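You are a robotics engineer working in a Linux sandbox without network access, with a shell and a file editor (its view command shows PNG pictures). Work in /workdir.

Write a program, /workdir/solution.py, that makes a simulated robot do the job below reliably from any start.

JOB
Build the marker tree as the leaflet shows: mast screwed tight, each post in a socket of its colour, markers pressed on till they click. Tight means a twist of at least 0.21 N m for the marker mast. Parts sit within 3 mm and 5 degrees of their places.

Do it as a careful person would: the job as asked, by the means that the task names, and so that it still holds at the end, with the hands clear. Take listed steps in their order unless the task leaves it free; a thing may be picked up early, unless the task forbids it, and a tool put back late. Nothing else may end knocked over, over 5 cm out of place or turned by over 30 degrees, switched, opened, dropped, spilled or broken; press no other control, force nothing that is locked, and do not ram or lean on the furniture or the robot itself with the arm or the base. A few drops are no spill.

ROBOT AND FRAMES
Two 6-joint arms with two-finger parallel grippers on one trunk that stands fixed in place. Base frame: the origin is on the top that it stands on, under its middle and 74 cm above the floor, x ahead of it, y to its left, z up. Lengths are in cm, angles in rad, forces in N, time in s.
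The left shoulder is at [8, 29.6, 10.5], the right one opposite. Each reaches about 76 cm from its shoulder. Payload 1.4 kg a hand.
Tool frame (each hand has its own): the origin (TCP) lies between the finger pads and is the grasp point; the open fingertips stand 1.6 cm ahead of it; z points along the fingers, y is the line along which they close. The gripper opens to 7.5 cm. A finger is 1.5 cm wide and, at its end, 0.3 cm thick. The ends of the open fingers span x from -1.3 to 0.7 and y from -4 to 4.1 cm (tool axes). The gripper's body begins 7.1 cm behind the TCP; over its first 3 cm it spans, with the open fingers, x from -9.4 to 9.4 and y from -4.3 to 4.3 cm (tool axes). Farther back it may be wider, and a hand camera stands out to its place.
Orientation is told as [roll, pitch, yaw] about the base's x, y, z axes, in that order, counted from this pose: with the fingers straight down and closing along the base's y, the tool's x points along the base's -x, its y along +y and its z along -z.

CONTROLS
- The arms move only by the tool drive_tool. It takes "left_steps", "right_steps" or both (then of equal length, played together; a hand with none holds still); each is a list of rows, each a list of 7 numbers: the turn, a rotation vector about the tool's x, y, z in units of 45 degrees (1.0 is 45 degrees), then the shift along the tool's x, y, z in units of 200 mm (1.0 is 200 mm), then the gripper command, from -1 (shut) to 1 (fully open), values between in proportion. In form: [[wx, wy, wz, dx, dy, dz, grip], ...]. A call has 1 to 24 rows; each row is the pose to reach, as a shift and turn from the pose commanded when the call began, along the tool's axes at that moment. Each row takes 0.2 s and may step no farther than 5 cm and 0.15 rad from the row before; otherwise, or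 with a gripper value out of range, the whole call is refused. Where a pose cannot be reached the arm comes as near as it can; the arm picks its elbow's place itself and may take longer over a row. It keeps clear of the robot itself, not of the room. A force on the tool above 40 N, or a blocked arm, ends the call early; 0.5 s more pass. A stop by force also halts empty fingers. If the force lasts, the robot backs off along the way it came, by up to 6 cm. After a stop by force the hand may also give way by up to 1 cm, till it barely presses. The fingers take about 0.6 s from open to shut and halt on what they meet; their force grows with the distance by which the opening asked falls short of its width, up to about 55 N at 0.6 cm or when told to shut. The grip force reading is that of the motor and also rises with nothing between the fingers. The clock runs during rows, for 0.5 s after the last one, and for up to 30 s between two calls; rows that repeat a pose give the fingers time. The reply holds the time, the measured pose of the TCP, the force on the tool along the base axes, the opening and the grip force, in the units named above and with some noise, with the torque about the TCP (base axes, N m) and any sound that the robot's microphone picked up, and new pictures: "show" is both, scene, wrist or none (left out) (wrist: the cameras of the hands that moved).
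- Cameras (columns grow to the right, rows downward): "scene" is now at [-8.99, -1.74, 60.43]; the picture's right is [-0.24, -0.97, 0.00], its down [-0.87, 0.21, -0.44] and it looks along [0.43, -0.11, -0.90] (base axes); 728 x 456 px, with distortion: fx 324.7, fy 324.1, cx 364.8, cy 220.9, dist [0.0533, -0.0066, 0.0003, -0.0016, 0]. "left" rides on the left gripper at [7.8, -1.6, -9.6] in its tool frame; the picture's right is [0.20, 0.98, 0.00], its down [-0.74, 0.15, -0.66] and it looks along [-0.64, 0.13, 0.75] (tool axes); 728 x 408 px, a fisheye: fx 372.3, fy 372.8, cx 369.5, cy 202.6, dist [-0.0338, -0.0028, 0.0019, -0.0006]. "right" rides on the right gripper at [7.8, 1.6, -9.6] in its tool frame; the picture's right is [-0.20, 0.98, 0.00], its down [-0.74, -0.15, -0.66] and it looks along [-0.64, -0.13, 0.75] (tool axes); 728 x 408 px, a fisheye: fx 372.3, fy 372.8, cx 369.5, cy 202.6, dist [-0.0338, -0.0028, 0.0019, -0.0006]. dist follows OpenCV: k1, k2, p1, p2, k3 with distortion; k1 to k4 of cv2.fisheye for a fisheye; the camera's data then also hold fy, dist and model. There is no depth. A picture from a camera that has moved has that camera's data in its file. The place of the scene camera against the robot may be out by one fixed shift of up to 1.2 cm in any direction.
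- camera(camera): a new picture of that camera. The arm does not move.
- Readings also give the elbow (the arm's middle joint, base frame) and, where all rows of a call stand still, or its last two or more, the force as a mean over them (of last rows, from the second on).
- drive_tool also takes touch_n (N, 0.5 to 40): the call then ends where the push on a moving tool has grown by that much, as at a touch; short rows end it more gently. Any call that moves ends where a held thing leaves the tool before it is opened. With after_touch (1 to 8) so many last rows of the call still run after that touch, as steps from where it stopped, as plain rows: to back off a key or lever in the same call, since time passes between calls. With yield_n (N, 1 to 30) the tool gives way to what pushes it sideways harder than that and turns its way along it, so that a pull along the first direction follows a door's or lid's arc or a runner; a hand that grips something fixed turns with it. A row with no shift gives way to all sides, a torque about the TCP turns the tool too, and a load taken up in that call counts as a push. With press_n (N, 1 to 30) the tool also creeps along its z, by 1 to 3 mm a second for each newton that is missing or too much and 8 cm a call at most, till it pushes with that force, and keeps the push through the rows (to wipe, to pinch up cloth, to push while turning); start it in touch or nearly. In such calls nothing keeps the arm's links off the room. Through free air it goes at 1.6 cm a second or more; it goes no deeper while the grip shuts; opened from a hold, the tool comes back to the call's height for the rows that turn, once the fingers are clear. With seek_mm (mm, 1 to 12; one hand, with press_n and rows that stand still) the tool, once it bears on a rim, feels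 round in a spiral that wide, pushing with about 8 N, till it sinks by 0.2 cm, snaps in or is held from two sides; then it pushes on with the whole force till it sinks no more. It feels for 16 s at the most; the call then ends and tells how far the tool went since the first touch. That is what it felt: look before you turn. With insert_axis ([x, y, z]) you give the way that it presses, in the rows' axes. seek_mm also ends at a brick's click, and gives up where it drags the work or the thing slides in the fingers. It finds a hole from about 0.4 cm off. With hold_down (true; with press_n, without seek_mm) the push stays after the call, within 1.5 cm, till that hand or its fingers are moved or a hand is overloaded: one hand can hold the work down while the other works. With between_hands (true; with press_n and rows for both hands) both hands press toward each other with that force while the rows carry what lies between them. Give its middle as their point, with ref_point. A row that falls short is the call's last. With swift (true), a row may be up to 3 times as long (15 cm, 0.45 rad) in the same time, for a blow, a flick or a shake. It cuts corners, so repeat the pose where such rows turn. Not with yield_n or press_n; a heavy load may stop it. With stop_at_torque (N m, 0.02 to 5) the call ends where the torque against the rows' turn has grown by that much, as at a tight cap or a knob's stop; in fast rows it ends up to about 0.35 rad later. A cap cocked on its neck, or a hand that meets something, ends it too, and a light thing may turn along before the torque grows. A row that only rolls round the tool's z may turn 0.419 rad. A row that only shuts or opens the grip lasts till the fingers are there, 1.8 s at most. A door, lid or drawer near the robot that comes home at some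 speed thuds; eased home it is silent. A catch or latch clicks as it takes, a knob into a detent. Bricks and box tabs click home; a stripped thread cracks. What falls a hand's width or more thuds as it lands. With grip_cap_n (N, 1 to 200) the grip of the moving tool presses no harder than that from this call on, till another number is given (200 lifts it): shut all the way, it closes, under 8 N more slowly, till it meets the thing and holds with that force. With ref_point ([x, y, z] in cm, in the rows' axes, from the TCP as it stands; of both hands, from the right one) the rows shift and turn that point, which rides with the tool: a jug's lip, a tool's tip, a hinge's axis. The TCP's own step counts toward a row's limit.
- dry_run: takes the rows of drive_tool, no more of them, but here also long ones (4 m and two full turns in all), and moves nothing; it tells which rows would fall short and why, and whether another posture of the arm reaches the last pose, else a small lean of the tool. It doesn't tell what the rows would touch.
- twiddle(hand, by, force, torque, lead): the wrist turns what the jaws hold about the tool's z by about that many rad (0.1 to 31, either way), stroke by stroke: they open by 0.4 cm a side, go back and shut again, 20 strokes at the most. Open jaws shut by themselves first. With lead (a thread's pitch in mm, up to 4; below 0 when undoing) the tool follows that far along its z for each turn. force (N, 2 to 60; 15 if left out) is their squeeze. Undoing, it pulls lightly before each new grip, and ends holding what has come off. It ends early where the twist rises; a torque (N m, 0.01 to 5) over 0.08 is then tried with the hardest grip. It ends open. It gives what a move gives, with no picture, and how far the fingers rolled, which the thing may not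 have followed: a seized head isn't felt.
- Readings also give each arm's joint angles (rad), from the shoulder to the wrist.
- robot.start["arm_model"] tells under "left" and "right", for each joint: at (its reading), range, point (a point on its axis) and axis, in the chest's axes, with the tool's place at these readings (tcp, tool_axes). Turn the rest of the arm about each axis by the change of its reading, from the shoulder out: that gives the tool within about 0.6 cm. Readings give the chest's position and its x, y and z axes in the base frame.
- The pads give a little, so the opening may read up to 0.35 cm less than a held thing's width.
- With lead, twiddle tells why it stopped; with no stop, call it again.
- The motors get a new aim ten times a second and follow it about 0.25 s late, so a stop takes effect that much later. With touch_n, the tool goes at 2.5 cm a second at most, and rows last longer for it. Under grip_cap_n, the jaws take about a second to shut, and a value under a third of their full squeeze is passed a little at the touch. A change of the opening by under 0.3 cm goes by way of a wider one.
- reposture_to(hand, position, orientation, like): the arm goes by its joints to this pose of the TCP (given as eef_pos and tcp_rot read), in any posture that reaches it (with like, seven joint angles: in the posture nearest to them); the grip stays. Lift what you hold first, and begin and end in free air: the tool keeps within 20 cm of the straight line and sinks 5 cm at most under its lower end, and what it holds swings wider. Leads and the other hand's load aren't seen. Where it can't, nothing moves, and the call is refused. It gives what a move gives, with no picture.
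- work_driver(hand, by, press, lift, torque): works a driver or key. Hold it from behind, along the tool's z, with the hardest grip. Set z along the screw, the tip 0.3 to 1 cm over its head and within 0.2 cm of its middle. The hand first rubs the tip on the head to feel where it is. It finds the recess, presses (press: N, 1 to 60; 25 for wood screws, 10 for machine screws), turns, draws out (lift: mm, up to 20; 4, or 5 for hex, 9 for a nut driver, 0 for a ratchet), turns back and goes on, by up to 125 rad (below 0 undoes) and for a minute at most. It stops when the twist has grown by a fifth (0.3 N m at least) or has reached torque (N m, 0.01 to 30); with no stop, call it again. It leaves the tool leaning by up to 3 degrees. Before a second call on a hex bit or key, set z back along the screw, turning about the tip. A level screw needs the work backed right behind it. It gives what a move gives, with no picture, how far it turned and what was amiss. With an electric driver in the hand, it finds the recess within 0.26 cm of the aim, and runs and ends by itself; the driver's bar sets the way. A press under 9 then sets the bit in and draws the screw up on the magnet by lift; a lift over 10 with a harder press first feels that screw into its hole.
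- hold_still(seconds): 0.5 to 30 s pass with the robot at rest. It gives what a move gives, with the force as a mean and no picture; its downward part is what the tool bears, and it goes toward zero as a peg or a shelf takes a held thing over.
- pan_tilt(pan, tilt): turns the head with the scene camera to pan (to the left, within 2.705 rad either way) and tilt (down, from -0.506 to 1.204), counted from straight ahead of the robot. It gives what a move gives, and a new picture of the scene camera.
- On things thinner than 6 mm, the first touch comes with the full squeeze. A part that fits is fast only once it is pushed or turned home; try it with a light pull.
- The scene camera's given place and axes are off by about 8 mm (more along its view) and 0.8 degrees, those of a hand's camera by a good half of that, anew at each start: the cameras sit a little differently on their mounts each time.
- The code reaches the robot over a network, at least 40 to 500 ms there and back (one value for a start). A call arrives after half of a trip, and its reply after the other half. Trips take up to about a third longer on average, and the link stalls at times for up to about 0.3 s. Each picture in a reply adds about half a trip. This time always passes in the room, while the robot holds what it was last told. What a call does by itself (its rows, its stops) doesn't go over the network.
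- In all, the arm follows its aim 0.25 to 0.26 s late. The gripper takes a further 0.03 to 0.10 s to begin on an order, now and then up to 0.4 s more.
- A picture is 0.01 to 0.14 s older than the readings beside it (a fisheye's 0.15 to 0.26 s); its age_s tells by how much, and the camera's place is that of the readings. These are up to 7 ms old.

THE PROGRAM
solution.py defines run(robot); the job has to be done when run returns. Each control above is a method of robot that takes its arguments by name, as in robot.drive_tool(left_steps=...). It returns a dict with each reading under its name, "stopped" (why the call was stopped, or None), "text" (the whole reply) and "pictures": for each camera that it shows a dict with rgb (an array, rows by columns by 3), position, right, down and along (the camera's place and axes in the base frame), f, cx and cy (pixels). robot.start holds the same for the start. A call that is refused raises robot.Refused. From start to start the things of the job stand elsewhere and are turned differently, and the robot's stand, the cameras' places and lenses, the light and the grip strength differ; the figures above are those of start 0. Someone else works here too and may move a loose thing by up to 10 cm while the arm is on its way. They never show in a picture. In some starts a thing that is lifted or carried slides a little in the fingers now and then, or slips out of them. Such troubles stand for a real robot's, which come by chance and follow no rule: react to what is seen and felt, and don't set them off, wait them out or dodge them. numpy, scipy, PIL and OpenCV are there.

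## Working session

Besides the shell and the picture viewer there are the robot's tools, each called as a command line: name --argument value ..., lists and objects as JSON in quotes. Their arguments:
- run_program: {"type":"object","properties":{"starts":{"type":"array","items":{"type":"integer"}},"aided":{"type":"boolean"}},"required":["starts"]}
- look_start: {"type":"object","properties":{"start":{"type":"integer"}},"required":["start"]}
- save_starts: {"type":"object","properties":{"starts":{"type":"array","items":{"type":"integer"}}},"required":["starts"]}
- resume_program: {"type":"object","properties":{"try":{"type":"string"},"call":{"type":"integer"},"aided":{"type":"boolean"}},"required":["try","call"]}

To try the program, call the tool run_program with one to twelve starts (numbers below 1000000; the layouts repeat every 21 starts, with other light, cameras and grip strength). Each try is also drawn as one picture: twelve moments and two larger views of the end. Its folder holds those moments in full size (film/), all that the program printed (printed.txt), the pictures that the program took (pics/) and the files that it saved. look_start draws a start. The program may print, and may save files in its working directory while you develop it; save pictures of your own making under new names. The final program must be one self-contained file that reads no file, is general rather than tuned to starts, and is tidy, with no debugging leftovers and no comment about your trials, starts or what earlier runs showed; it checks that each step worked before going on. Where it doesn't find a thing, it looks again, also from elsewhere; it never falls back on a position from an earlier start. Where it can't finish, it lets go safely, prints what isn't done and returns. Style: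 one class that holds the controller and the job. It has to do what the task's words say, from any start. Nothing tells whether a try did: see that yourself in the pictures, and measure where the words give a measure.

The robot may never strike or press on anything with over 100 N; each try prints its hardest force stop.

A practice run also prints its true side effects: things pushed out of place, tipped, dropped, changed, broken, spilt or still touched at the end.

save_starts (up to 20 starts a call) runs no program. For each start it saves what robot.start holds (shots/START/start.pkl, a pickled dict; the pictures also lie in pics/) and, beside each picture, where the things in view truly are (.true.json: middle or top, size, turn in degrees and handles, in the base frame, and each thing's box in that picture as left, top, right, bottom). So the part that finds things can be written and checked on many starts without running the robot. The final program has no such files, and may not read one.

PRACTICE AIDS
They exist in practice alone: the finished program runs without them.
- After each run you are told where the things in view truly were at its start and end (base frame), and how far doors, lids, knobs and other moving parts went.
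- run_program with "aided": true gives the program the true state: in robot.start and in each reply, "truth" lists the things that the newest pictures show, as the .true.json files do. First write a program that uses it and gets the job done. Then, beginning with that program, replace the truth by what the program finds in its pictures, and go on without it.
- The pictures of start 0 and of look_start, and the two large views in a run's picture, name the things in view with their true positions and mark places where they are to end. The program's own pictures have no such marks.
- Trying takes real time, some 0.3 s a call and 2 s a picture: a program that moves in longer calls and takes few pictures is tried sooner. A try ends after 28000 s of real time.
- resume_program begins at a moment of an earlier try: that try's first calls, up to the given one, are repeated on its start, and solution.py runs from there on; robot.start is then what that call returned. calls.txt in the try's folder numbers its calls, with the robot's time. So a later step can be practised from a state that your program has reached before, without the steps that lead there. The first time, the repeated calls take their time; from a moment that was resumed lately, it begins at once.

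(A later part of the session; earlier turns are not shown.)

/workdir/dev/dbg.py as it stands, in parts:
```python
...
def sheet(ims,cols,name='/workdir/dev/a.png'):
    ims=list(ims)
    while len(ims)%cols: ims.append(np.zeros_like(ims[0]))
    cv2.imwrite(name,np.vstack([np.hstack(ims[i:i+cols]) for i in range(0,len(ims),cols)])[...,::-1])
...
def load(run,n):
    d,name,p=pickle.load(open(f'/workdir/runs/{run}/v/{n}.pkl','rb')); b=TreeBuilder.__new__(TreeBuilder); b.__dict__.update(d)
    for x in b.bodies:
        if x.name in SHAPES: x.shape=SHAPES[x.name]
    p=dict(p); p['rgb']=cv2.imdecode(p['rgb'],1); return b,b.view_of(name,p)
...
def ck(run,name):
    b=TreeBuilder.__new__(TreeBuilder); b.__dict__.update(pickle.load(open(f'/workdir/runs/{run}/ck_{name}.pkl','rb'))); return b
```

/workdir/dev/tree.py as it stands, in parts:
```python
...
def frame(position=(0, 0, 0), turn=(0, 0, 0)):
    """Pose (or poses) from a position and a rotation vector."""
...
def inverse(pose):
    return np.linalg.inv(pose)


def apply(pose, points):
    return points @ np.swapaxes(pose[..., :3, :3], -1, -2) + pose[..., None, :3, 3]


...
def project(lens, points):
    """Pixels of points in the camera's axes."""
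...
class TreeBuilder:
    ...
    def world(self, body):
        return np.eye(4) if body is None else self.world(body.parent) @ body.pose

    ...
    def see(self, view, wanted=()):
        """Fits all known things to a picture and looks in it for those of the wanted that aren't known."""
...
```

View /workdir/dev/a.png

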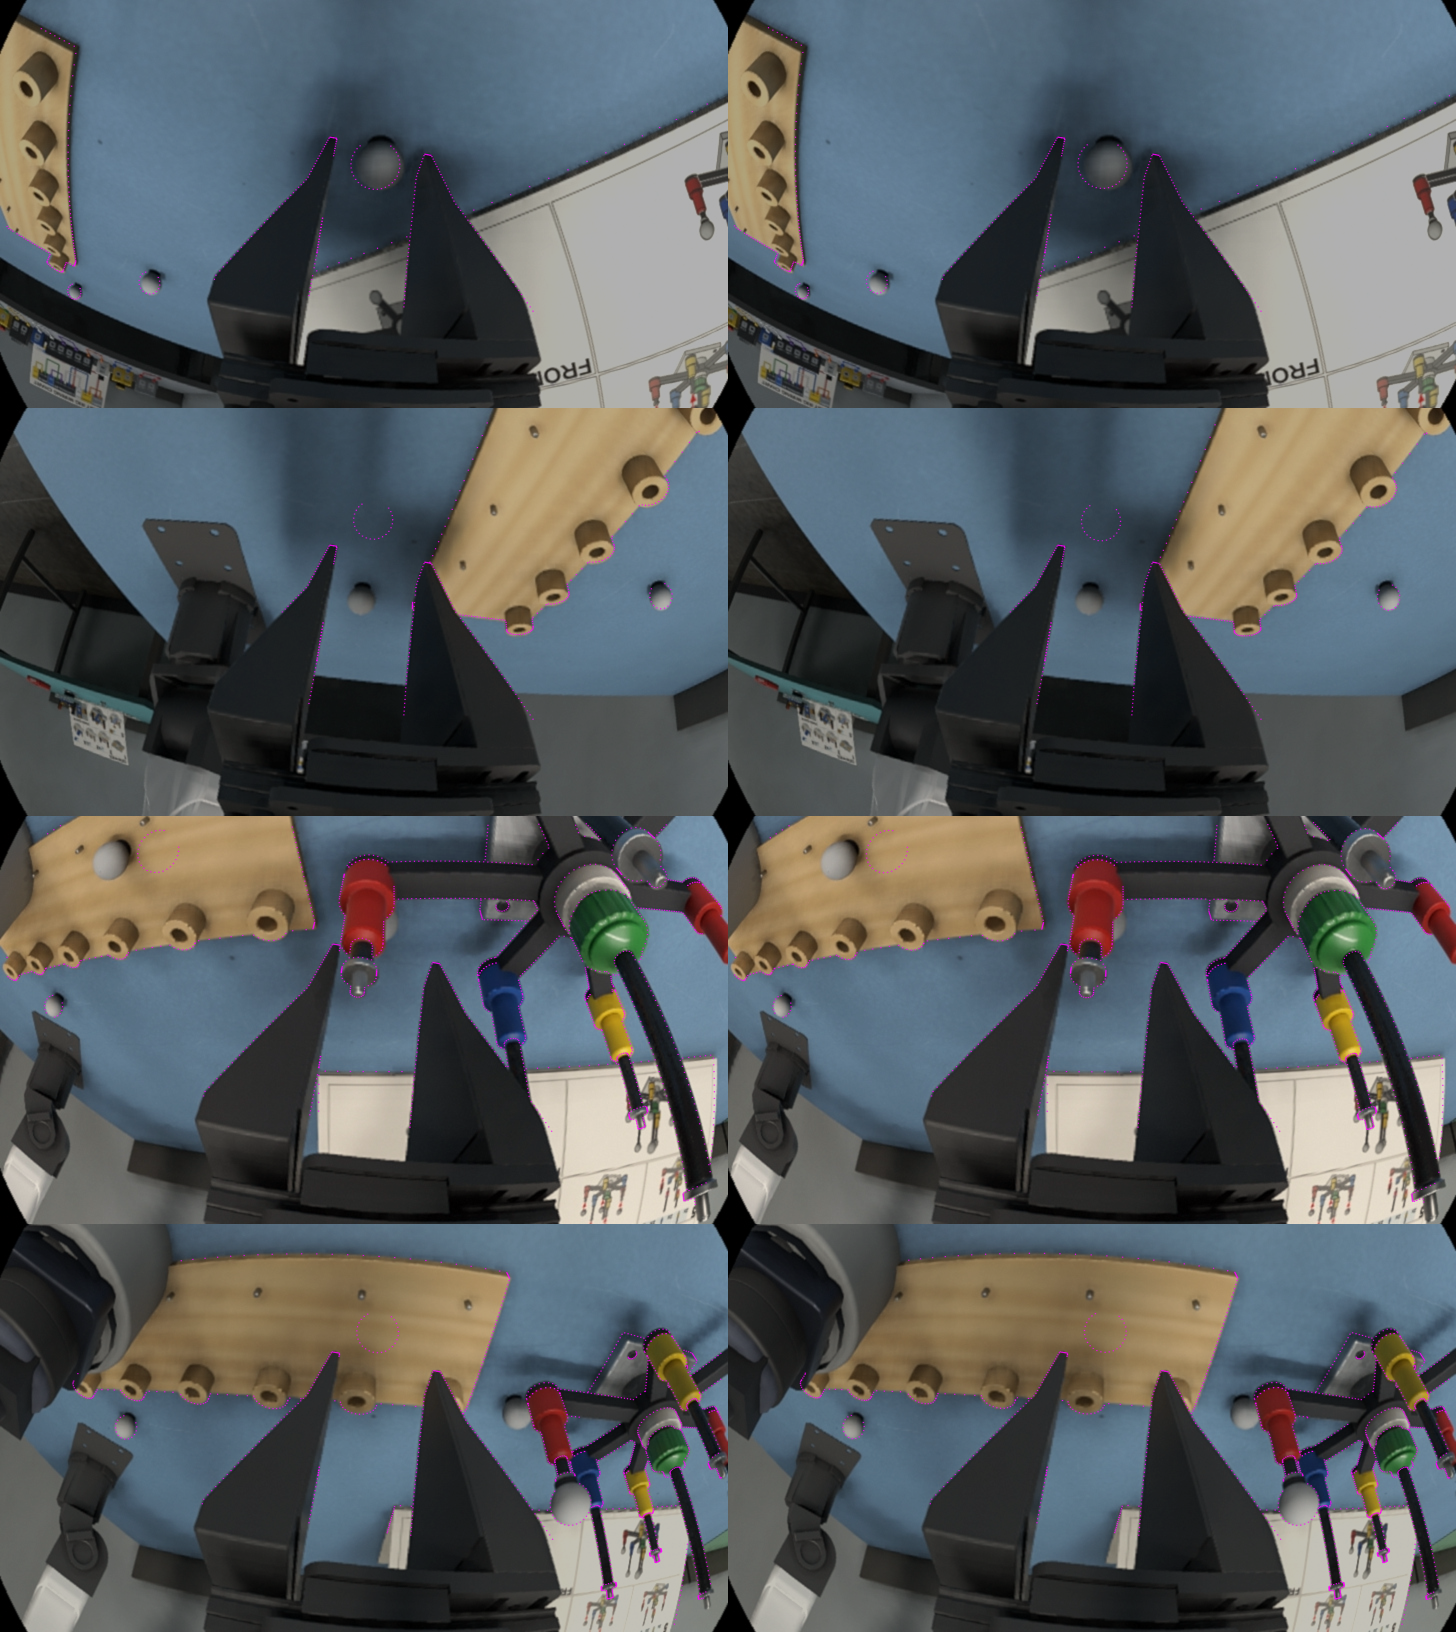

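```bash
cd /workdir/dev; rm -f a.png; cat > t21.py <<'E'
from dbg import *
ims=[]
for run,n,xy in (('026_start9',23,(26.8,-17.5)),('026_start6',6,(26.8,12.5)),('026_start8',6,(26.8,12.5))):
    b,v=load(run,n); b.see(v); B=ck(run,'spid'); g=np.r_[b.world(b.base)[:2,3]-xy,0]; gB=np.r_[B.world(B.base)[:2,3]-xy,0]
    im=cv2.resize(v.image.clip(0,255).astype(np.uint8),None,fx=4,fy=4,interpolation=cv2.INTER_CUBIC); back=inverse(b.world(v.camera))
    for h in B.hands:
        for P,c in ((frame(g)@h.home,(0,255,0)),(frame(g-gB)@h.parent.pose,(255,0,255))):
            R=np.array([(-3.6,-10.2,0),(3.6,-10.2,0),(3.6,10.2,0),(-3.6,10.2,0)]); u=(project(v.lens,apply(back@P,R))+.5)*4
            cv2.polylines(im,[u.astype(np.int32)],True,c,1,cv2.LINE_AA)
        u=(project(v.lens,apply(back@h.home,np.zeros(3)))[0]*4).astype(int); x=np.clip(u[0]-240,0,728*4-480); y=np.clip(u[1]-240,0,456*4-480); ims.append(im[y:y+480,x:x+480].copy())
sheet(ims,3)
E
OMP_NUM_THREADS=1 python t21.py
```

```text
(no output)
```

View /workdir/dev/a.png

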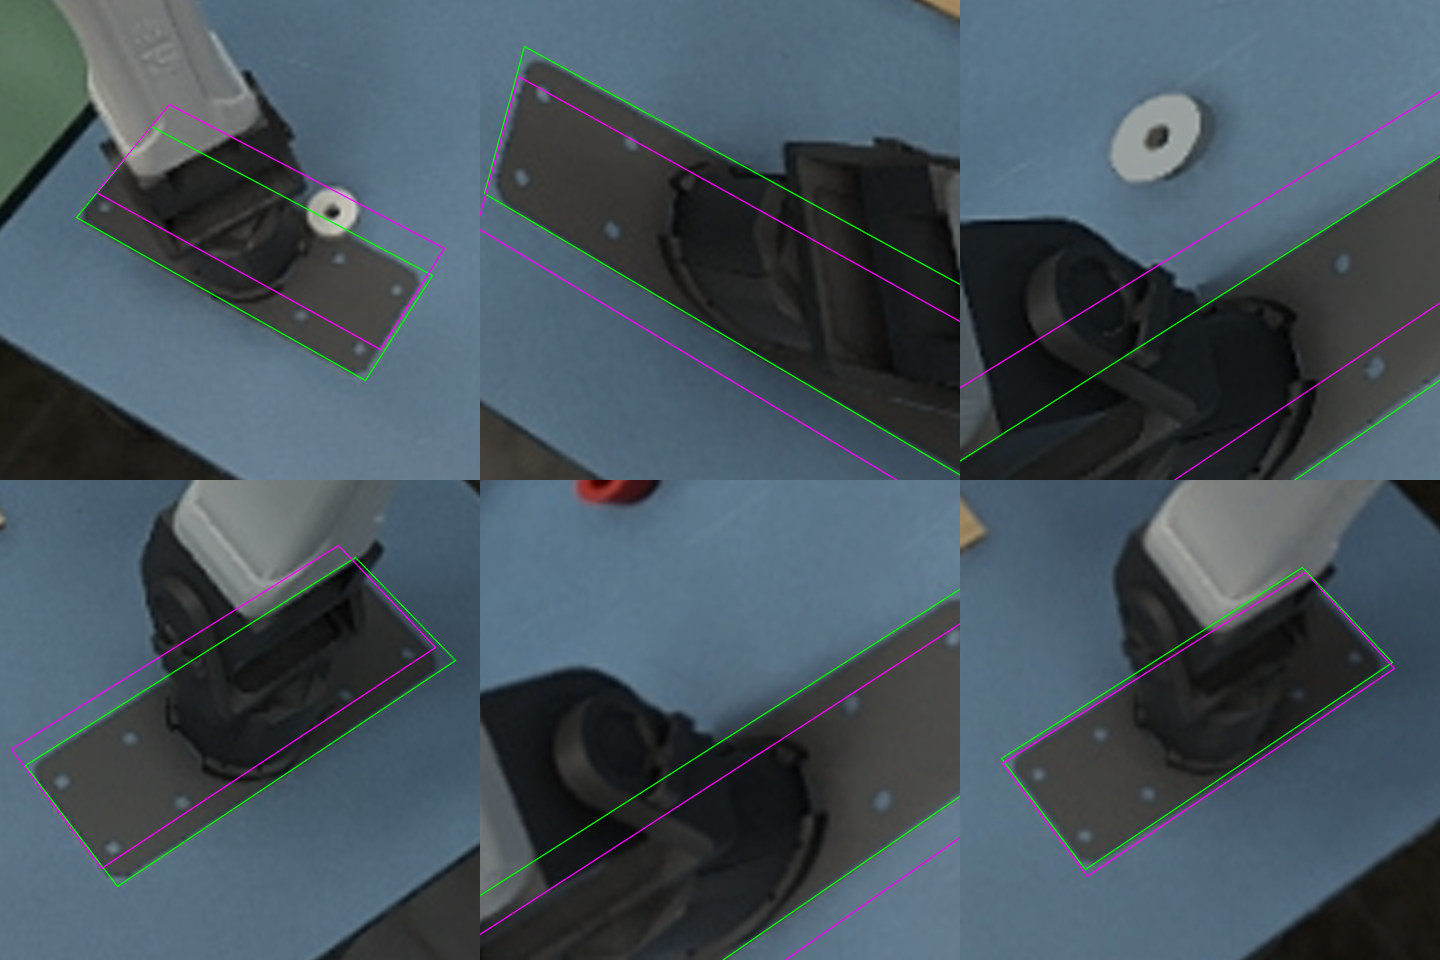

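```bash
cd /workdir/dev; wc -l src/*.py; cat src/10_geometry.py src/20_models.py
```

```text
   279 src/10_geometry.py
   259 src/20_models.py
   345 src/30_core.py
   199 src/40_find.py
   219 src/50_move.py
   155 src/60_survey.py
   512 src/70_job.py
  1968 total
"""Builds the marker tree with two arms, their hand cameras and the scene camera.

Lengths are in cm, angles in rad, forces in N, and poses are 4x4 matrices. One Kalman filter holds
the errors of both arms, the mounts of the cameras and the poses of all parts, and is fed by fitting
the parts' outlines to the pictures. Grasps and paths are planned against that estimate.
"""
from contextlib import suppress
from types import SimpleNamespace as Record

import cv2
import numpy as np
from scipy.linalg import block_diag
from scipy.spatial.distance import cdist
from scipy.spatial.transform import Rotation

AHEAD, LEFT, UP = np.eye(3)
DOWN = np.diag([-1.0, 1.0, -1.0, 1.0])


# ---------------------------------------------------------------- poses

def frame(position=(0, 0, 0), turn=(0, 0, 0)):
    """Pose (or poses) from a position and a rotation vector."""
    position, turn = np.broadcast_arrays(np.asarray(position, float), np.asarray(turn, float))
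    pose = np.zeros(position.shape[:-1] + (4, 4))
    rotation = Rotation.from_rotvec(turn.reshape(-1, 3).copy()).as_matrix()
    pose[..., :3, :3] = rotation.reshape(pose.shape[:-2] + (3, 3))
    pose[..., :3, 3] = position
    pose[..., 3, 3] = 1
    return pose


def spin(angle, axis=UP):
    return frame(turn=np.multiply.outer(angle, axis))


def lift(height):
    return frame(np.multiply.outer(height, UP))


def twist(pose):
    """Position and rotation vector of a pose (or poses), side by side."""
    turn = Rotation.from_matrix(pose[..., :3, :3].reshape(-1, 3, 3)).as_rotvec()
    return np.concatenate([pose[..., :3, 3], turn.reshape(pose.shape[:-2] + (3,))], -1)


def inverse(pose):
    return np.linalg.inv(pose)


def apply(pose, points):
    return points @ np.swapaxes(pose[..., :3, :3], -1, -2) + pose[..., None, :3, 3]


def adjoint(pose):
    """Carries a small motion from the axes of a pose into those of its parent."""
    rotation = pose[:3, :3]
    return np.block([[rotation, np.cross(pose[:3, 3], rotation.T).T], [np.zeros((3, 3)), rotation]])


def norm(vectors):
    return np.linalg.norm(vectors, axis=-1)


def unit(vectors):
    return vectors / (norm(vectors)[..., None] + 1e-12)


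def swing(source, target):
    """The shortest rotation that takes one direction to another."""
    axis = np.cross(source, target)
    angle = np.arctan2(norm(axis), np.sum(source * target, -1))
    return frame(turn=unit(axis + [1e-9, 0, 0]) * angle[..., None])


def tilt(pose):
    return np.arccos(np.clip(pose[2, 2], -1, 1))


def ease(count):
    """Shares of a way that start and end gently."""
    return (1 - np.cos(np.pi * np.arange(1, count + 1) / count)) / 2


# ---------------------------------------------------------------- arms

JOINT_LOW = np.array([-2.583, -1.536, 0.035, -1.536, 0.035, -2.059])
JOINT_HIGH = np.array([3.019, 2.059, 3.054, 1.536, 3.107, 2.059])
STIFFNESS = np.array([8000, 8000, 8000, 1000, 1000, 1000])  # N cm per rad
BACKLASH = np.array([0.0017, 0, 0, 0, 0.001, 0.0004])
SAG = np.array([0.007, -0.001, 0.015, 0.0105])
WRIST_TO_TCP = np.array([4.4, 0, 16.63])


def links(side, q):
    """Poses of the six links and of the tool; side is 1 for the right arm and -1 for the left."""
    origins = [(6, -30 * side, 10.5), (2, 0, 0), (0, 0, 26.4), (-6, 0, 24.5), (0, 0, 7.4), (0, 0, 0)]
    angles = q - [0, 0, 0, 0, np.pi / 2, 0]
    poses = [np.eye(4)]
    for joint, (origin, axis) in enumerate(zip(origins, joint_axes(side))):
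        poses.append(poses[-1] @ frame(origin, angles[..., joint, None] * axis))
    return poses[1:] + [poses[-1] @ frame(WRIST_TO_TCP)]


def joint_axes(side):
    return np.array([(0, 0, side), (0, 1, 0), (0, 1, 0), (0, 1, 0), (side, 0, 0), (0, 0, side)], float)


def joint_twists(side, q):
    """How each joint moves space: columns of velocity at the origin and rate of turn."""
    poses = np.array(links(side, q)[:6])
    axes = np.einsum("jab,jb->ja", poses[:, :3, :3], joint_axes(side))
    return np.hstack([np.cross(poses[:, :3, 3], axes), axes]).T


def solve_arm(side, tool):
    """Joint angles for a tool pose (or poses); NaN where it is too far."""
    wrist = tool[..., :3, 3] - tool[..., :3, :3] @ WRIST_TO_TCP - [6, -30 * side, 10.5]
    heading = np.arctan2(wrist[..., 1], wrist[..., 0])
    rest = spin(-heading) @ tool
    pitch = np.arctan2(rest[..., 0, 2], rest[..., 2, 2]) % (2 * np.pi)
    bend = -np.arcsin(np.clip(rest[..., 1, 2], -1, 1))
    roll = np.arctan2(rest[..., 1, 0], rest[..., 1, 1])
    out = np.hypot(wrist[..., 0], wrist[..., 1]) - 2 - 7.4 * np.sin(pitch)
    high = wrist[..., 2] - 7.4 * np.cos(pitch)
    upper, lower = 26.4, np.hypot(6, 24.5)
    cosine = (out ** 2 + high ** 2 - upper ** 2 - lower ** 2) / (2 * upper * lower)
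    elbow = np.arccos(np.where(abs(cosine) < 1, cosine, np.nan))
    q2 = np.arctan2(out, high) - np.arctan2(lower * np.sin(elbow), upper + lower * cosine)
    q3 = elbow + np.arctan2(6, 24.5)
    return np.stack([side * heading, q2, q3, pitch - q2 - q3, np.pi / 2 + side * bend, side * roll], -1)


def error_terms(q):
    """Maps six joint offsets, four sags and six passing errors to the errors of the joints."""
    pitch = np.cumsum(q[..., 1:4], -1) - [0, 0.24, 0]
    load = np.concatenate([np.sin(pitch), np.cos(q[..., 4:5])], -1)
    same = np.broadcast_to(np.eye(6), q.shape[:-1] + (6, 6))
    return np.concatenate([same, np.eye(6)[:, 1:5] * load[..., None, :], same], -1)


def joint_room(q):
    """Angle left to the nearest joint limit, stretched elbow or wrist over the shoulder."""
    pitch = np.cumsum(q[..., 1:4], -1)
    out = 2 + np.sin(pitch) @ [26.4, 24.5, 7.4] - 6 * np.cos(pitch[..., 1])
    room = np.minimum(q - JOINT_LOW, JOINT_HIGH - q).min(-1)
    room = np.minimum.reduce([room, (q[..., 2] - 0.45) / 2, (out - 7) / 20, 1.3 - abs(q[..., 4] - np.pi / 2)])
    return np.nan_to_num(room, nan=-1.0)


# ---------------------------------------------------------------- solids

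def cylinder(material, radius, low, high, x=0.0, y=0.0):
    return Record(kind="cylinder", material=material, radius=radius, half=(high - low) / 2,
                  centre=np.array([x, y, (low + high) / 2]))


def ball(material, radius, centre):
    return Record(kind="ball", material=material, radius=radius, centre=np.array(centre, float))


def prism(material, bottom, top, pose=np.eye(4)):
    """Convex solid between two level rectangles, each given as x0, x1, y0, y1, z."""
    corners = np.array([[(x0, y0, z), (x1, y0, z), (x1, y1, z), (x0, y1, z)] for x0, x1, y0, y1, z in (bottom, top)])
    low, high = apply(pose, corners)
    sides = unit(np.cross(np.roll(low, -1, 0) - low, high - low))
    normals = np.vstack([sides, -pose[:3, 2], pose[:3, 2]])
    return Record(kind="prism", material=material, low=low, high=high, normals=normals,
                  offsets=np.sum(normals * np.vstack([low, low[0], high[0]]), 1))


def box(material, x0, x1, y0, y1, low, high, pose=np.eye(4)):
    return prism(material, (x0, x1, y0, y1, low), (x0, x1, y0, y1, high), pose)


def chain(start, end, count):
    """A row of beads, each given as x, y, z, radius."""
    return np.linspace(start, end, count)


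def beads_of(solid):
    """Spheres that roughly make up a solid."""
    if solid.kind == "ball":
        return np.r_[solid.centre, solid.radius][None]
    if solid.kind == "cylinder":
        reach = max(solid.half - solid.radius, 0) * UP
        count = 1 + int(np.ceil(2 * reach[2] / max(solid.radius, 0.6)))
        return chain(np.r_[solid.centre - reach, solid.radius], np.r_[solid.centre + reach, solid.radius], count)
    corners = np.stack([solid.low, solid.high])
    start, end = corners[:, [0, 3]].mean((0, 1)), corners[:, [1, 2]].mean((0, 1))
    radius = norm(solid.high[3] - solid.low[0]) / 2
    return chain(np.r_[start, radius], np.r_[end, radius], 2 + int(norm(end - start) / 1.5))


def shape(*solids):
    beads = np.vstack([beads_of(solid) for solid in solids])
    centre = (beads[:, :3].min(0) + beads[:, :3].max(0)) / 2
    return Record(solids=solids, beads=beads, centre=centre,
                  radius=np.max(norm(beads[:, :3] - centre) + 1.42 * beads[:, 3]))


def underside(form, poses):
    """Height of a shape's lowest point at a pose (or poses)."""
    lows = []
    for solid in form.solids:
        if solid.kind == "prism":
            lows.append(apply(poses, np.vstack([solid.low, solid.high]))[..., 2].min(-1))
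            continue
        steep = np.minimum(abs(poses[..., 2, 2]), 1)
        down = solid.radius if solid.kind == "ball" else solid.half * steep + solid.radius * np.sqrt(1 - steep ** 2)
        lows.append(poses[..., 2, :3] @ solid.centre + poses[..., 2, 3] - down)
    return np.min(lows, 0)


def distance(solid, points):
    """Distance of points from a solid, negative inside; a little short near a prism's edges."""
    if solid.kind == "prism":
        return (points @ solid.normals.T - solid.offsets).max(-1)
    points = points - solid.centre
    if solid.kind == "ball":
        return norm(points) - solid.radius
    out, high = norm(points[..., :2]) - solid.radius, abs(points[..., 2]) - solid.half
    return np.hypot(np.maximum(out, 0), np.maximum(high, 0)) + np.minimum(np.maximum(out, high), 0)


def first_hit(solid, eye, rays):
    """How far each unit ray from eye goes before it meets a solid."""
    with np.errstate(all="ignore"):
        if solid.kind == "prism":
            slope = rays @ solid.normals.T
            cross = (solid.offsets - solid.normals @ eye) / slope
            near, far = np.where(slope < 0, cross, -np.inf).max(-1), np.where(slope >= 0, cross, np.inf).min(-1)
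        else:
            eye, axes = eye - solid.centre, 3 if solid.kind == "ball" else 2
            a, b = np.sum(rays[..., :axes] ** 2, -1), rays[..., :axes] @ eye[:axes]
            root = np.sqrt(b * b - a * (eye[:axes] @ eye[:axes] - solid.radius ** 2))
            near, far = (-b - root) / a, (root - b) / a
            if solid.kind == "cylinder":
                middle, span = -eye[2] / rays[..., 2], solid.half / abs(rays[..., 2])
                near, far = np.maximum(near, middle - span), np.minimum(far, middle + span)
        return np.where((near > 0) & (near < far), near, np.inf)


def outline(solid, eye, step):
    """Middles and vectors of short pieces of the edges that a solid may show to eye."""
    def split(length):
        count = int(np.clip(length / step, 8, 40))
        return (np.arange(count)[:, None] + 0.5) / count, count

    def segment(start, end):
        share, count = split(norm(end - start))
        return np.stack([start + share * (end - start), np.tile((end - start) / count, (count, 1))])

    def circle(centre, u, v):
        share, count = split(2 * np.pi * max(norm(u), 3 * step))
        cos, sin = np.cos(2 * np.pi * share), np.sin(2 * np.pi * share)
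        return np.stack([centre + cos * u + sin * v, (cos * v - sin * u) * 2 * np.pi / count])

    if solid.kind == "prism":
        low, high = solid.low, solid.high
        ends = zip(np.vstack([low, high, low]), np.vstack([np.roll(low, 1, 0), np.roll(high, 1, 0), high]))
        return np.hstack([segment(start, end) for start, end in ends])
    sight, radius = eye - solid.centre, solid.radius
    across = unit(np.cross(sight + [1e-6, 0, 0], UP))
    if solid.kind == "ball":
        ratio = min(radius / norm(sight), 1)
        rim = radius * np.sqrt(1 - ratio ** 2)
        return circle(solid.centre + sight * ratio ** 2, rim * across, rim * np.cross(unit(sight), across))
    toward, half = np.cross(UP, across), solid.half * UP
    pieces = [circle(solid.centre + half, radius * across, radius * toward)]
    if solid.half > 0.02:
        ratio = radius / max(norm(sight[:2]), radius)
        pieces.append(circle(solid.centre - half, radius * across, radius * toward))
        for side in (-1, 1):
            middle = solid.centre + radius * (ratio * toward + side * np.sqrt(1 - ratio ** 2) * across)
            pieces.append(segment(middle - half, middle + half))
    return np.hstack(pieces)


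# ---------------------------------------------------------------- the things of the job

POST_LENGTH = {"red": 5.5, "yellow": 7.5, "blue": 9.7}
COLOURS = ["red", "blue", "yellow"] * 2  # round the spider and along the rack
ARM_ANGLES = np.arange(6) * np.pi / 3 + [0, 0.0375, -0.0322, 0.0525, -0.0375, 0.0307]
SOCKETS = np.c_[np.cos(ARM_ANGLES), np.sin(ARM_ANGLES)] * np.c_[[8.376, 5.993, 7.812, 6.626, 8.012, 5.781]]
CUPS = np.c_[(np.arange(6) - 2.5) * 4.9, np.zeros(6)]
MAST_LENGTH, PIN_LENGTH = 10.7, 0.72


def spider_shape():
    solids = [cylinder("black", 2.1, 0, 1.12), box("gap", -0.69, 0.69, -0.69, 0.69, 1.12, 1.125)]
    for colour, angle, socket in zip(COLOURS, ARM_ANGLES, SOCKETS):
        solids += [box("black", 1.9, norm(socket) - 0.5, -0.58, 0.58, 0, 0.8, spin(angle)),
                   cylinder("black", 0.93, 0, 0.35, *socket), cylinder(colour, 0.93, 0.35, 1.81, *socket),
                   cylinder("hole", 0.4, 1.81, 1.815, *socket)]
    return shape(*solids)


def pin_solids(length):
    shoulder = length - PIN_LENGTH
    return cylinder("steel", 0.48, shoulder - 0.21, shoulder), cylinder("steel", 0.185, shoulder, length - 0.1)


def post_shape(colour):
    length = POST_LENGTH[colour]
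    return shape(cylinder("steel", 0.38, 0.03, 1.42), cylinder(colour, 0.625, 1.42, 3.48), cylinder(colour, 0.52, 3.48, 3.6),
                 cylinder("black", 0.318, 3.6, length - PIN_LENGTH - 0.21), *pin_solids(length))


SHAPES = {
    "base": shape(box("steel", -3.46, 3.46, -3.46, 3.46, 0, 0.78), cylinder("steel", 1.6, 0.78, 2.3),
                  box("steel", -0.65, 0.65, -0.65, 0.65, 2.3, 3.1), cylinder("steel", 0.38, 3.1, 5.13),
                  *[cylinder("black", 0.31, 0.78, 0.8, x, y) for x in (-2.6, 2.6) for y in (-2.6, 2.6)]),
    "rack": shape(box("wood", -13.83, 13.94, -7.67, 1.67, 0, 0.585),
                  *[cylinder("wood", 0.99, 0.585, 2.04, x) for x, _ in CUPS],
                  *[cylinder("plug", 0.15, 0.585, 1.2, x, -6) for x, _ in CUPS]),
    "block": shape(box("wood", -5, 5, -2, 2, 0, 0.585)),
    "leaflet": shape(prism("white", (-21, 21, -9.65, 9.65, 0), (-21, 21, 3.6, 3.9, 26.5))),
    "spider": spider_shape(),
    "collar": shape(cylinder("white", 1.495, 0, 0.87), cylinder("bore", 0.43, 0.87, 0.875),
                    cylinder("bore", 0.43, -0.005, 0)),
    "mast": shape(cylinder("green", 1.02, 0, 0.47), cylinder("green", 1.375, 0.47, 1.64),
                  cylinder("green", 0.755, 1.64, 2.39), cylinder("black", 0.356, 2.39, 9.8), *pin_solids(MAST_LENGTH)),
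    **{colour + " post": post_shape(colour) for colour in POST_LENGTH},
    "small marker": shape(ball("grey", 0.954, (0, 0, 1.075)), cylinder("foot", 0.567, 0, 0.4)),
    "large marker": shape(ball("grey", 1.397, (0, 0, 1.556)), cylinder("foot", 0.6, 0, 0.4)),
}


def ring(radius, height, count=12):
    return spin(np.arange(count) * 2 * np.pi / count)[:, :3, 0] * radius + height * UP


def grid(xs, ys, zs):
    return np.stack(np.meshgrid(xs, ys, zs, indexing="ij"), -1).reshape(-1, 3).astype(float)


def border(x0, x1, y0, y1):
    return np.vstack([grid(np.linspace(x0, x1, 6), (y0, y1), 0), grid((x0, x1), np.linspace(y0, y1, 5)[1:-1], 0)])


def coloured(places, heights):
    return {colour: np.array([(*place, z) for place, own in zip(places, COLOURS) if own == colour for z in heights])
            for colour in POST_LENGTH}


PROBES = {  # points of each thing by the hue that a picture shows there; a search starts from the first hue
    "base": {"pale": grid((-3, -1.5, 0, 1.5, 3), (-3, -1.5, 0, 1.5, 3), 0.78), "table": border(-4.6, 4.6, -4.6, 4.6)},
    "rack": {**coloured(CUPS, (3.0, 3.8)), "wood": grid(np.linspace(-13, 13, 9), (-7, -5, -3), 0.585)},
    "block": {"wood": grid((-4.4, -2, 0, 2, 4.4), (-1.4, 0, 1.4), 0.585), "table": border(-6, 6, -3, 3)},
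    "leaflet": {"pale": np.array([(x, 0.506 * z - 9.65, z) for x in np.linspace(-20, 20, 11) for z in (0.7, 2, 6, 14)]),
                "table": np.vstack([grid(np.linspace(-22, 22, 12), (-11, -13), 0), grid((-22.5, 22.5), (-10, -9), 0)])},
    "spider": {**coloured(SOCKETS, (1.0, 1.6)), "black": np.c_[np.vstack([SOCKETS * 0.4, SOCKETS * 0.6]), np.full(12, 0.6)]},
    "collar": {"pale": ring(1.05, 0.8), "ground": ring(2.3, 0.4)},
    "mast": {"green": ring(0.9, 1.1), "black": grid(0, 0, np.linspace(4, 9, 6))},
    **{colour + " post": {colour: grid(0, 0, (1.9, 2.3, 2.7, 3.1)), "not table": grid(0, 0, np.linspace(0.4, length - 0.8, 9))}
       for colour, length in POST_LENGTH.items()},
    "small marker": {"pale": np.vstack([ring(0.45, 1.3, 6), ring(0, 1.1, 1)]), "ground": ring(1.75, 1.075)},
    "large marker": {"pale": np.vstack([ring(0.95, 1.8, 8), ring(0, 1.6, 1)]), "ground": ring(2.4, 1.556)},
}
LYING = {"mast": frame((0, 0, 1.5), (0, np.radians(96), 0)),
         **{colour + " post": frame((0, 0, 0.63), (0, np.radians(90.5), 0)) for colour in POST_LENGTH}}
MARKER_RESTS = np.array([np.eye(4)] + [spin(heading) @ spin(slant, LEFT) for slant in np.radians(np.arange(68, 180, 12))
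                                       for heading in np.arange(0, 2 * np.pi, 0.22 / np.sin(slant))])

# How each part is held and mounted: its width between the pads, the opening with which the fingers come,
# the height on its axis at which it is held, the lowest height that a fingertip may reach, how far it
# slides onto its seat, the push that seats it, and the slants at which it may be put down, the best first.
HANDLING = {
    "spider": Record(width=1.16, opening=2.7, height=0.5, lowest=0.15, travel=2.75, push=6, rests=[0]),
    "collar": Record(width=2.99, opening=4.5, height=0.55, lowest=0.17, travel=1.6, push=4, rests=[0]),
    "mast": Record(width=0.71, opening=3.2, height=6.2, lowest=2.7, travel=0.25, push=3, rests=[0, 1.675]),
    "hub": Record(width=2.75, opening=4.5, height=1.1, lowest=0.25),
    **{colour + " post": Record(width=1.23, opening=2.8, height=3.15, lowest=1.85, travel=1.33, push=12, rests=[1.58, 0])
       for colour in POST_LENGTH},
    **{size + " marker": Record(width=2 * radius, opening=2 * radius + 1.5, height=height, lowest=0.25,
                                travel=PIN_LENGTH, push=8, rests=[0, 0.15, 1.25, 1.5, 1.8])
       for size, radius, height in (("small", 0.954, 1.075), ("large", 1.397, 1.556))},
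}
SPIDER_LEVEL, COLLAR_LEVEL, THREAD_START, MAST_LEVEL, SOCKET_DEPTH = 2.42, 3.55, 4.95, 4.42, 0.48
THREAD_TURNS = 26  # rad from the thread's start until the mast is snug
TIGHT, TIGHTENING = 0.21, 0.42  # N m: what the job asks, and the reading that leaves room for the joints' friction
HOVER = 4.5
TRIES, INSERT_TRIES = 12, 3
LEANS = np.radians([-25, -12, 0, 12, 22, 30, 37, 44])
YAWS = np.radians(np.arange(0, 360, 15))

# ---------------------------------------------------------------- the robot's own shape

FINGER_TIP = 1.55
FINGER_SECTIONS = np.array([  # z, from x, to x, inner y, outer y beyond half the opening
    (1.46, -0.53, 0.64, 0.0, 0.28), (-1.21, -2.89, 0.64, 0.07, 0.757), (-5.5, -6.15, 0.67, 0.34, 2.52)])
COLUMN = shape(cylinder("robot", 5.2, 0, 1.6), cylinder("robot", 3.8, 0, 9),
               prism("robot", (-2.5, 2.5, -2.5, 2.5, 6), (-18, -13, -2.5, 2.5, 54)))
FOOT = shape(box("robot", -3.6, 3.6, -10.2, 10.2, 0, 0.6), cylinder("robot", 4.2, 0, 6))
SHUNNED = [*COLUMN.solids, ball("robot", 8, (-11, 0, 59)),
           *(box("robot", 2.4, 9.6, y - 10.2, y + 10.2, 0, 6.7) for y in (-30, 30))]


def finger_shape(width):
    solids = []
    for side in (-1, 1):
        cuts = [(x0, x1, *sorted(side * (width / 2 + np.array(ys))), z) for z, x0, x1, *ys in FINGER_SECTIONS]
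        solids += [prism("black", cuts[1], cuts[0]), prism("black", cuts[2], cuts[1])]
    reach = max(width / 2 + 2.7, 4.3)
    return shape(*solids, box("robot", -9.4, 0.7, -reach, reach, -9, -5.6))


def finger_beads(width):
    rows = [chain((-0.53, width / 2 + 0.14, FINGER_TIP - 0.02, 0.02), (0.64, width / 2 + 0.14, FINGER_TIP - 0.02, 0.02), 2)]
    for z in (1.25, 0.65, 0, -0.7, -1.5, -2.5, -3.6, -4.9):
        x0, x1, inner, outer = (np.interp(-z, -FINGER_SECTIONS[:, 0], c) for c in FINGER_SECTIONS[:, 1:].T)
        y, radius = (width + inner + outer) / 2, (outer - inner) / 2 + 0.06
        rows.append(chain((x0 + radius, y, z, radius), (x1 - radius, y, z, radius), 3 if z > 0.3 else 5))
    return np.vstack(rows + [row * [1, -1, 1, 1] for row in rows])


def hand_beads(side, width):
    """The gripper's body and camera, in the tool's axes."""
    reach = max(width / 2 + 2.7, 4.3) - 1.5
    rail = [chain((x, -reach, -7.4, 1.8), (x, reach, -7.4, 1.8), 5) for x in (-0.9, -3.4, -5.9, -8.3)]
    return np.vstack(rail + [chain((-4.4, 0, -10, 3.4), (-4.4, 0, -16.6, 3.6), 4),
                             chain((0, 0, -10.5, 1.5), (5.5, 1.1 * side, -11, 1.5), 4),
                             [(8.6, 1.8 * side, -10.5, 2.4)]])


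LINK_BEADS = {  # by link, in its own axes
    0: np.array([(1, 0, -1, 6.2)]),
    1: np.vstack([chain((0, 0, 5, 4.3), (0, 0, 22, 4.3), 5), [(0, 0, 26.4, 5.2)]]),
    2: np.vstack([chain((-4, 0, 3, 5), (-6, 0, 20, 3.8), 6), [(-6, 0, 24.5, 4.3), (-6, 0, -1.5, 4.5)]]),
    3: np.array([(0, 0, 4, 3.8), (-4.2, 0, 7.4, 3.4), (-6.8, 0, 7.2, 3.4), (-4.5, 0, 3, 3.2)]),
}

# ---------------------------------------------------------------- pictures

MATERIALS = {  # colours once the table is balanced to its own; None for what has no sure colour
    "table": (88, 113, 132), "red": (135, 42, 38), "yellow": (165, 140, 38), "blue": (46, 68, 130),
    "green": (48, 95, 54), "black": (48, 48, 48), "wood": (163, 140, 100), "steel": (132, 132, 132),
    "grey": (132, 132, 132), "white": (180, 180, 178), "hole": (15, 15, 15), "bore": (50, 70, 90),
    "gap": None, "plug": None, "robot": None, "foot": None}
MATERIAL_INDEX = {name: index for index, name in enumerate(MATERIALS)}


def contrast(first, second):
    """Colour direction of an edge between two materials, with little weight on their shading."""
    if MATERIALS[first] is None or MATERIALS[second] is None:
        return np.zeros(3)
    change = np.subtract(MATERIALS[second], MATERIALS[first], dtype=float)
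    hue = change - change.mean()
    if norm(hue) > 25:
        pale = {first, second} & {"steel", "grey", "white"} and "bore" not in (first, second)
        change = hue + change.mean() * (0 if pale else 0.35)
    return unit(change) * (norm(change) > 25)


CONTRAST = np.array([[contrast(first, second) for second in MATERIALS] for first in MATERIALS])


def project(lens, points):
    """Pixels of points in the camera's axes."""
    k = lens.dist
    if lens.fisheye:
        out = norm(points[..., :2]) + 1e-12
        angle = np.arctan2(out, points[..., 2])
        flat = points[..., :2] * (angle * np.polyval([k[3], k[2], k[1], k[0], 1], angle ** 2) / out)[..., None]
    else:
        x, y = np.moveaxis(points[..., :2] / np.maximum(points[..., 2:], 0.3 * norm(points)[..., None]), -1, 0)
        r2 = x * x + y * y
        gain = np.polyval([k[4], k[1], k[0], 1], r2)
        flat = np.stack([x * gain + 2 * k[2] * x * y + k[3] * (r2 + 2 * x * x),
                         y * gain + 2 * k[3] * x * y + k[2] * (r2 + 2 * y * y)], -1)
    return flat * lens.focal + lens.centre


def unproject(lens, pixels):
    """Unit rays of pixels in the camera's axes."""
    flat = ((np.asarray(pixels, float) - lens.centre) / lens.focal).reshape(-1, 1, 2)
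    undistort = cv2.fisheye.undistortPoints if lens.fisheye else cv2.undistortPoints
    flat = undistort(flat, np.eye(3), lens.dist).reshape(-1, 2)
    return unit(np.c_[flat, np.ones(len(flat))])


def in_picture(lens, points, border=6):
    pixels = project(lens, points)
    inside = np.all((pixels > border) & (pixels < lens.size - 1 - border), -1)
    return inside & (unit(points)[..., 2] > 0.5)


def pixel_values(image, pixels):
    """Values at the nearest pixels."""
    height, width = image.shape[:2]
    column, row = np.moveaxis(np.clip(pixels + 0.5, 0, [width - 1, height - 1]).astype(int), -1, 0)
    return image.reshape(height * width, *image.shape[2:])[row * width + column]


def balanced(rgb):
    """The picture with its colours scaled so that the table has its usual one."""
    pixels = rgb.reshape(-1, 3)[::7].astype(np.float32)
    red, green, blue = pixels.T
    table = pixels[(blue > 1.22 * red) & (green > 1.08 * red) & (blue > 1.05 * green) & (blue > 50)]
    gain = MATERIALS["table"] / np.median(table, 0) if len(table) > 500 else np.ones(3)
    return rgb * gain.astype(np.float32)


def hues(image):
    """Masks of the hues by which things are looked for."""
    red, green, blue = cv2.split(cv2.GaussianBlur(image, (0, 0), 0.6))
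    total = red + green + blue + 15
    warm, leafy = (red - blue) / total, (green - (red + blue) / 2) / total
    bluish = (abs(warm + 0.125) < 0.055) & (abs(leafy - 0.005) < 0.025) & (total > 150)
    sums = cv2.blur(np.dstack([total * bluish, bluish]).astype(np.float32), (41, 41))
    light = total * (sums[..., 1] + 0.01) / (sums[..., 0] + 0.01 * sum(MATERIALS["table"]))
    masks = {"red": (leafy < -0.06) & (warm > 0.15), "yellow": (leafy > 0.06) & (warm > 0.15),
             "blue": (leafy < -0.02) & (warm < -0.1), "green": (leafy > 0.11) & (warm < 0.1),
             "wood": (abs(warm - 0.17) < 0.09) & (abs(leafy - 0.03) < 0.03),
             "pale": (abs(warm) < 0.065) & (abs(leafy) < 0.03) & (light > 0.82),
             "black": (light < 0.75) & (abs(leafy) < 0.06), "table": bluish & (light > 0.6)}
    return {**masks, "not table": ~masks["table"], "ground": masks["table"] | masks["wood"]}


def nearest_edges(image, pixels, normals, contrasts, reach):
    """Offset along each normal to the best edge of the expected contrast, and its strength from 0 to 1."""
    offsets = np.arange(-reach - 1.5, reach + 1.51, 0.5)
    line = pixels[:, None] + offsets[:, None] * normals[:, None]
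    along = normals[:, None, ::-1] * [-0.7, 0.7]
    colours = sum(cv2.remap(image, (line + side * along).astype(np.float32), None, cv2.INTER_CUBIC,
                            borderMode=cv2.BORDER_REPLICATE) for side in (-1, 0, 1)) / 3
    profile = np.einsum("noc,nc->no", colours, contrasts)
    rise = profile[:, 4:] - profile[:, :-4]
    before, here, after, offsets = rise[:, :-2], rise[:, 1:-1], rise[:, 2:], offsets[3:-3]
    score = np.where((here >= before) & (here > after), here, 0) * np.exp(-(offsets / (reach + 0.7)) ** 2)
    best = np.arange(len(score)), score.argmax(1)
    bend = np.minimum(before[best] - 2 * here[best] + after[best], -1e-6)
    found = (score[best] > 0) & (here[best] > 7)
    offset = offsets[best[1]] + 0.25 * (before[best] - after[best]) / bend
    return np.where(found, offset, 0), np.where(found, np.minimum(here[best] / 25, 1), 0)
```

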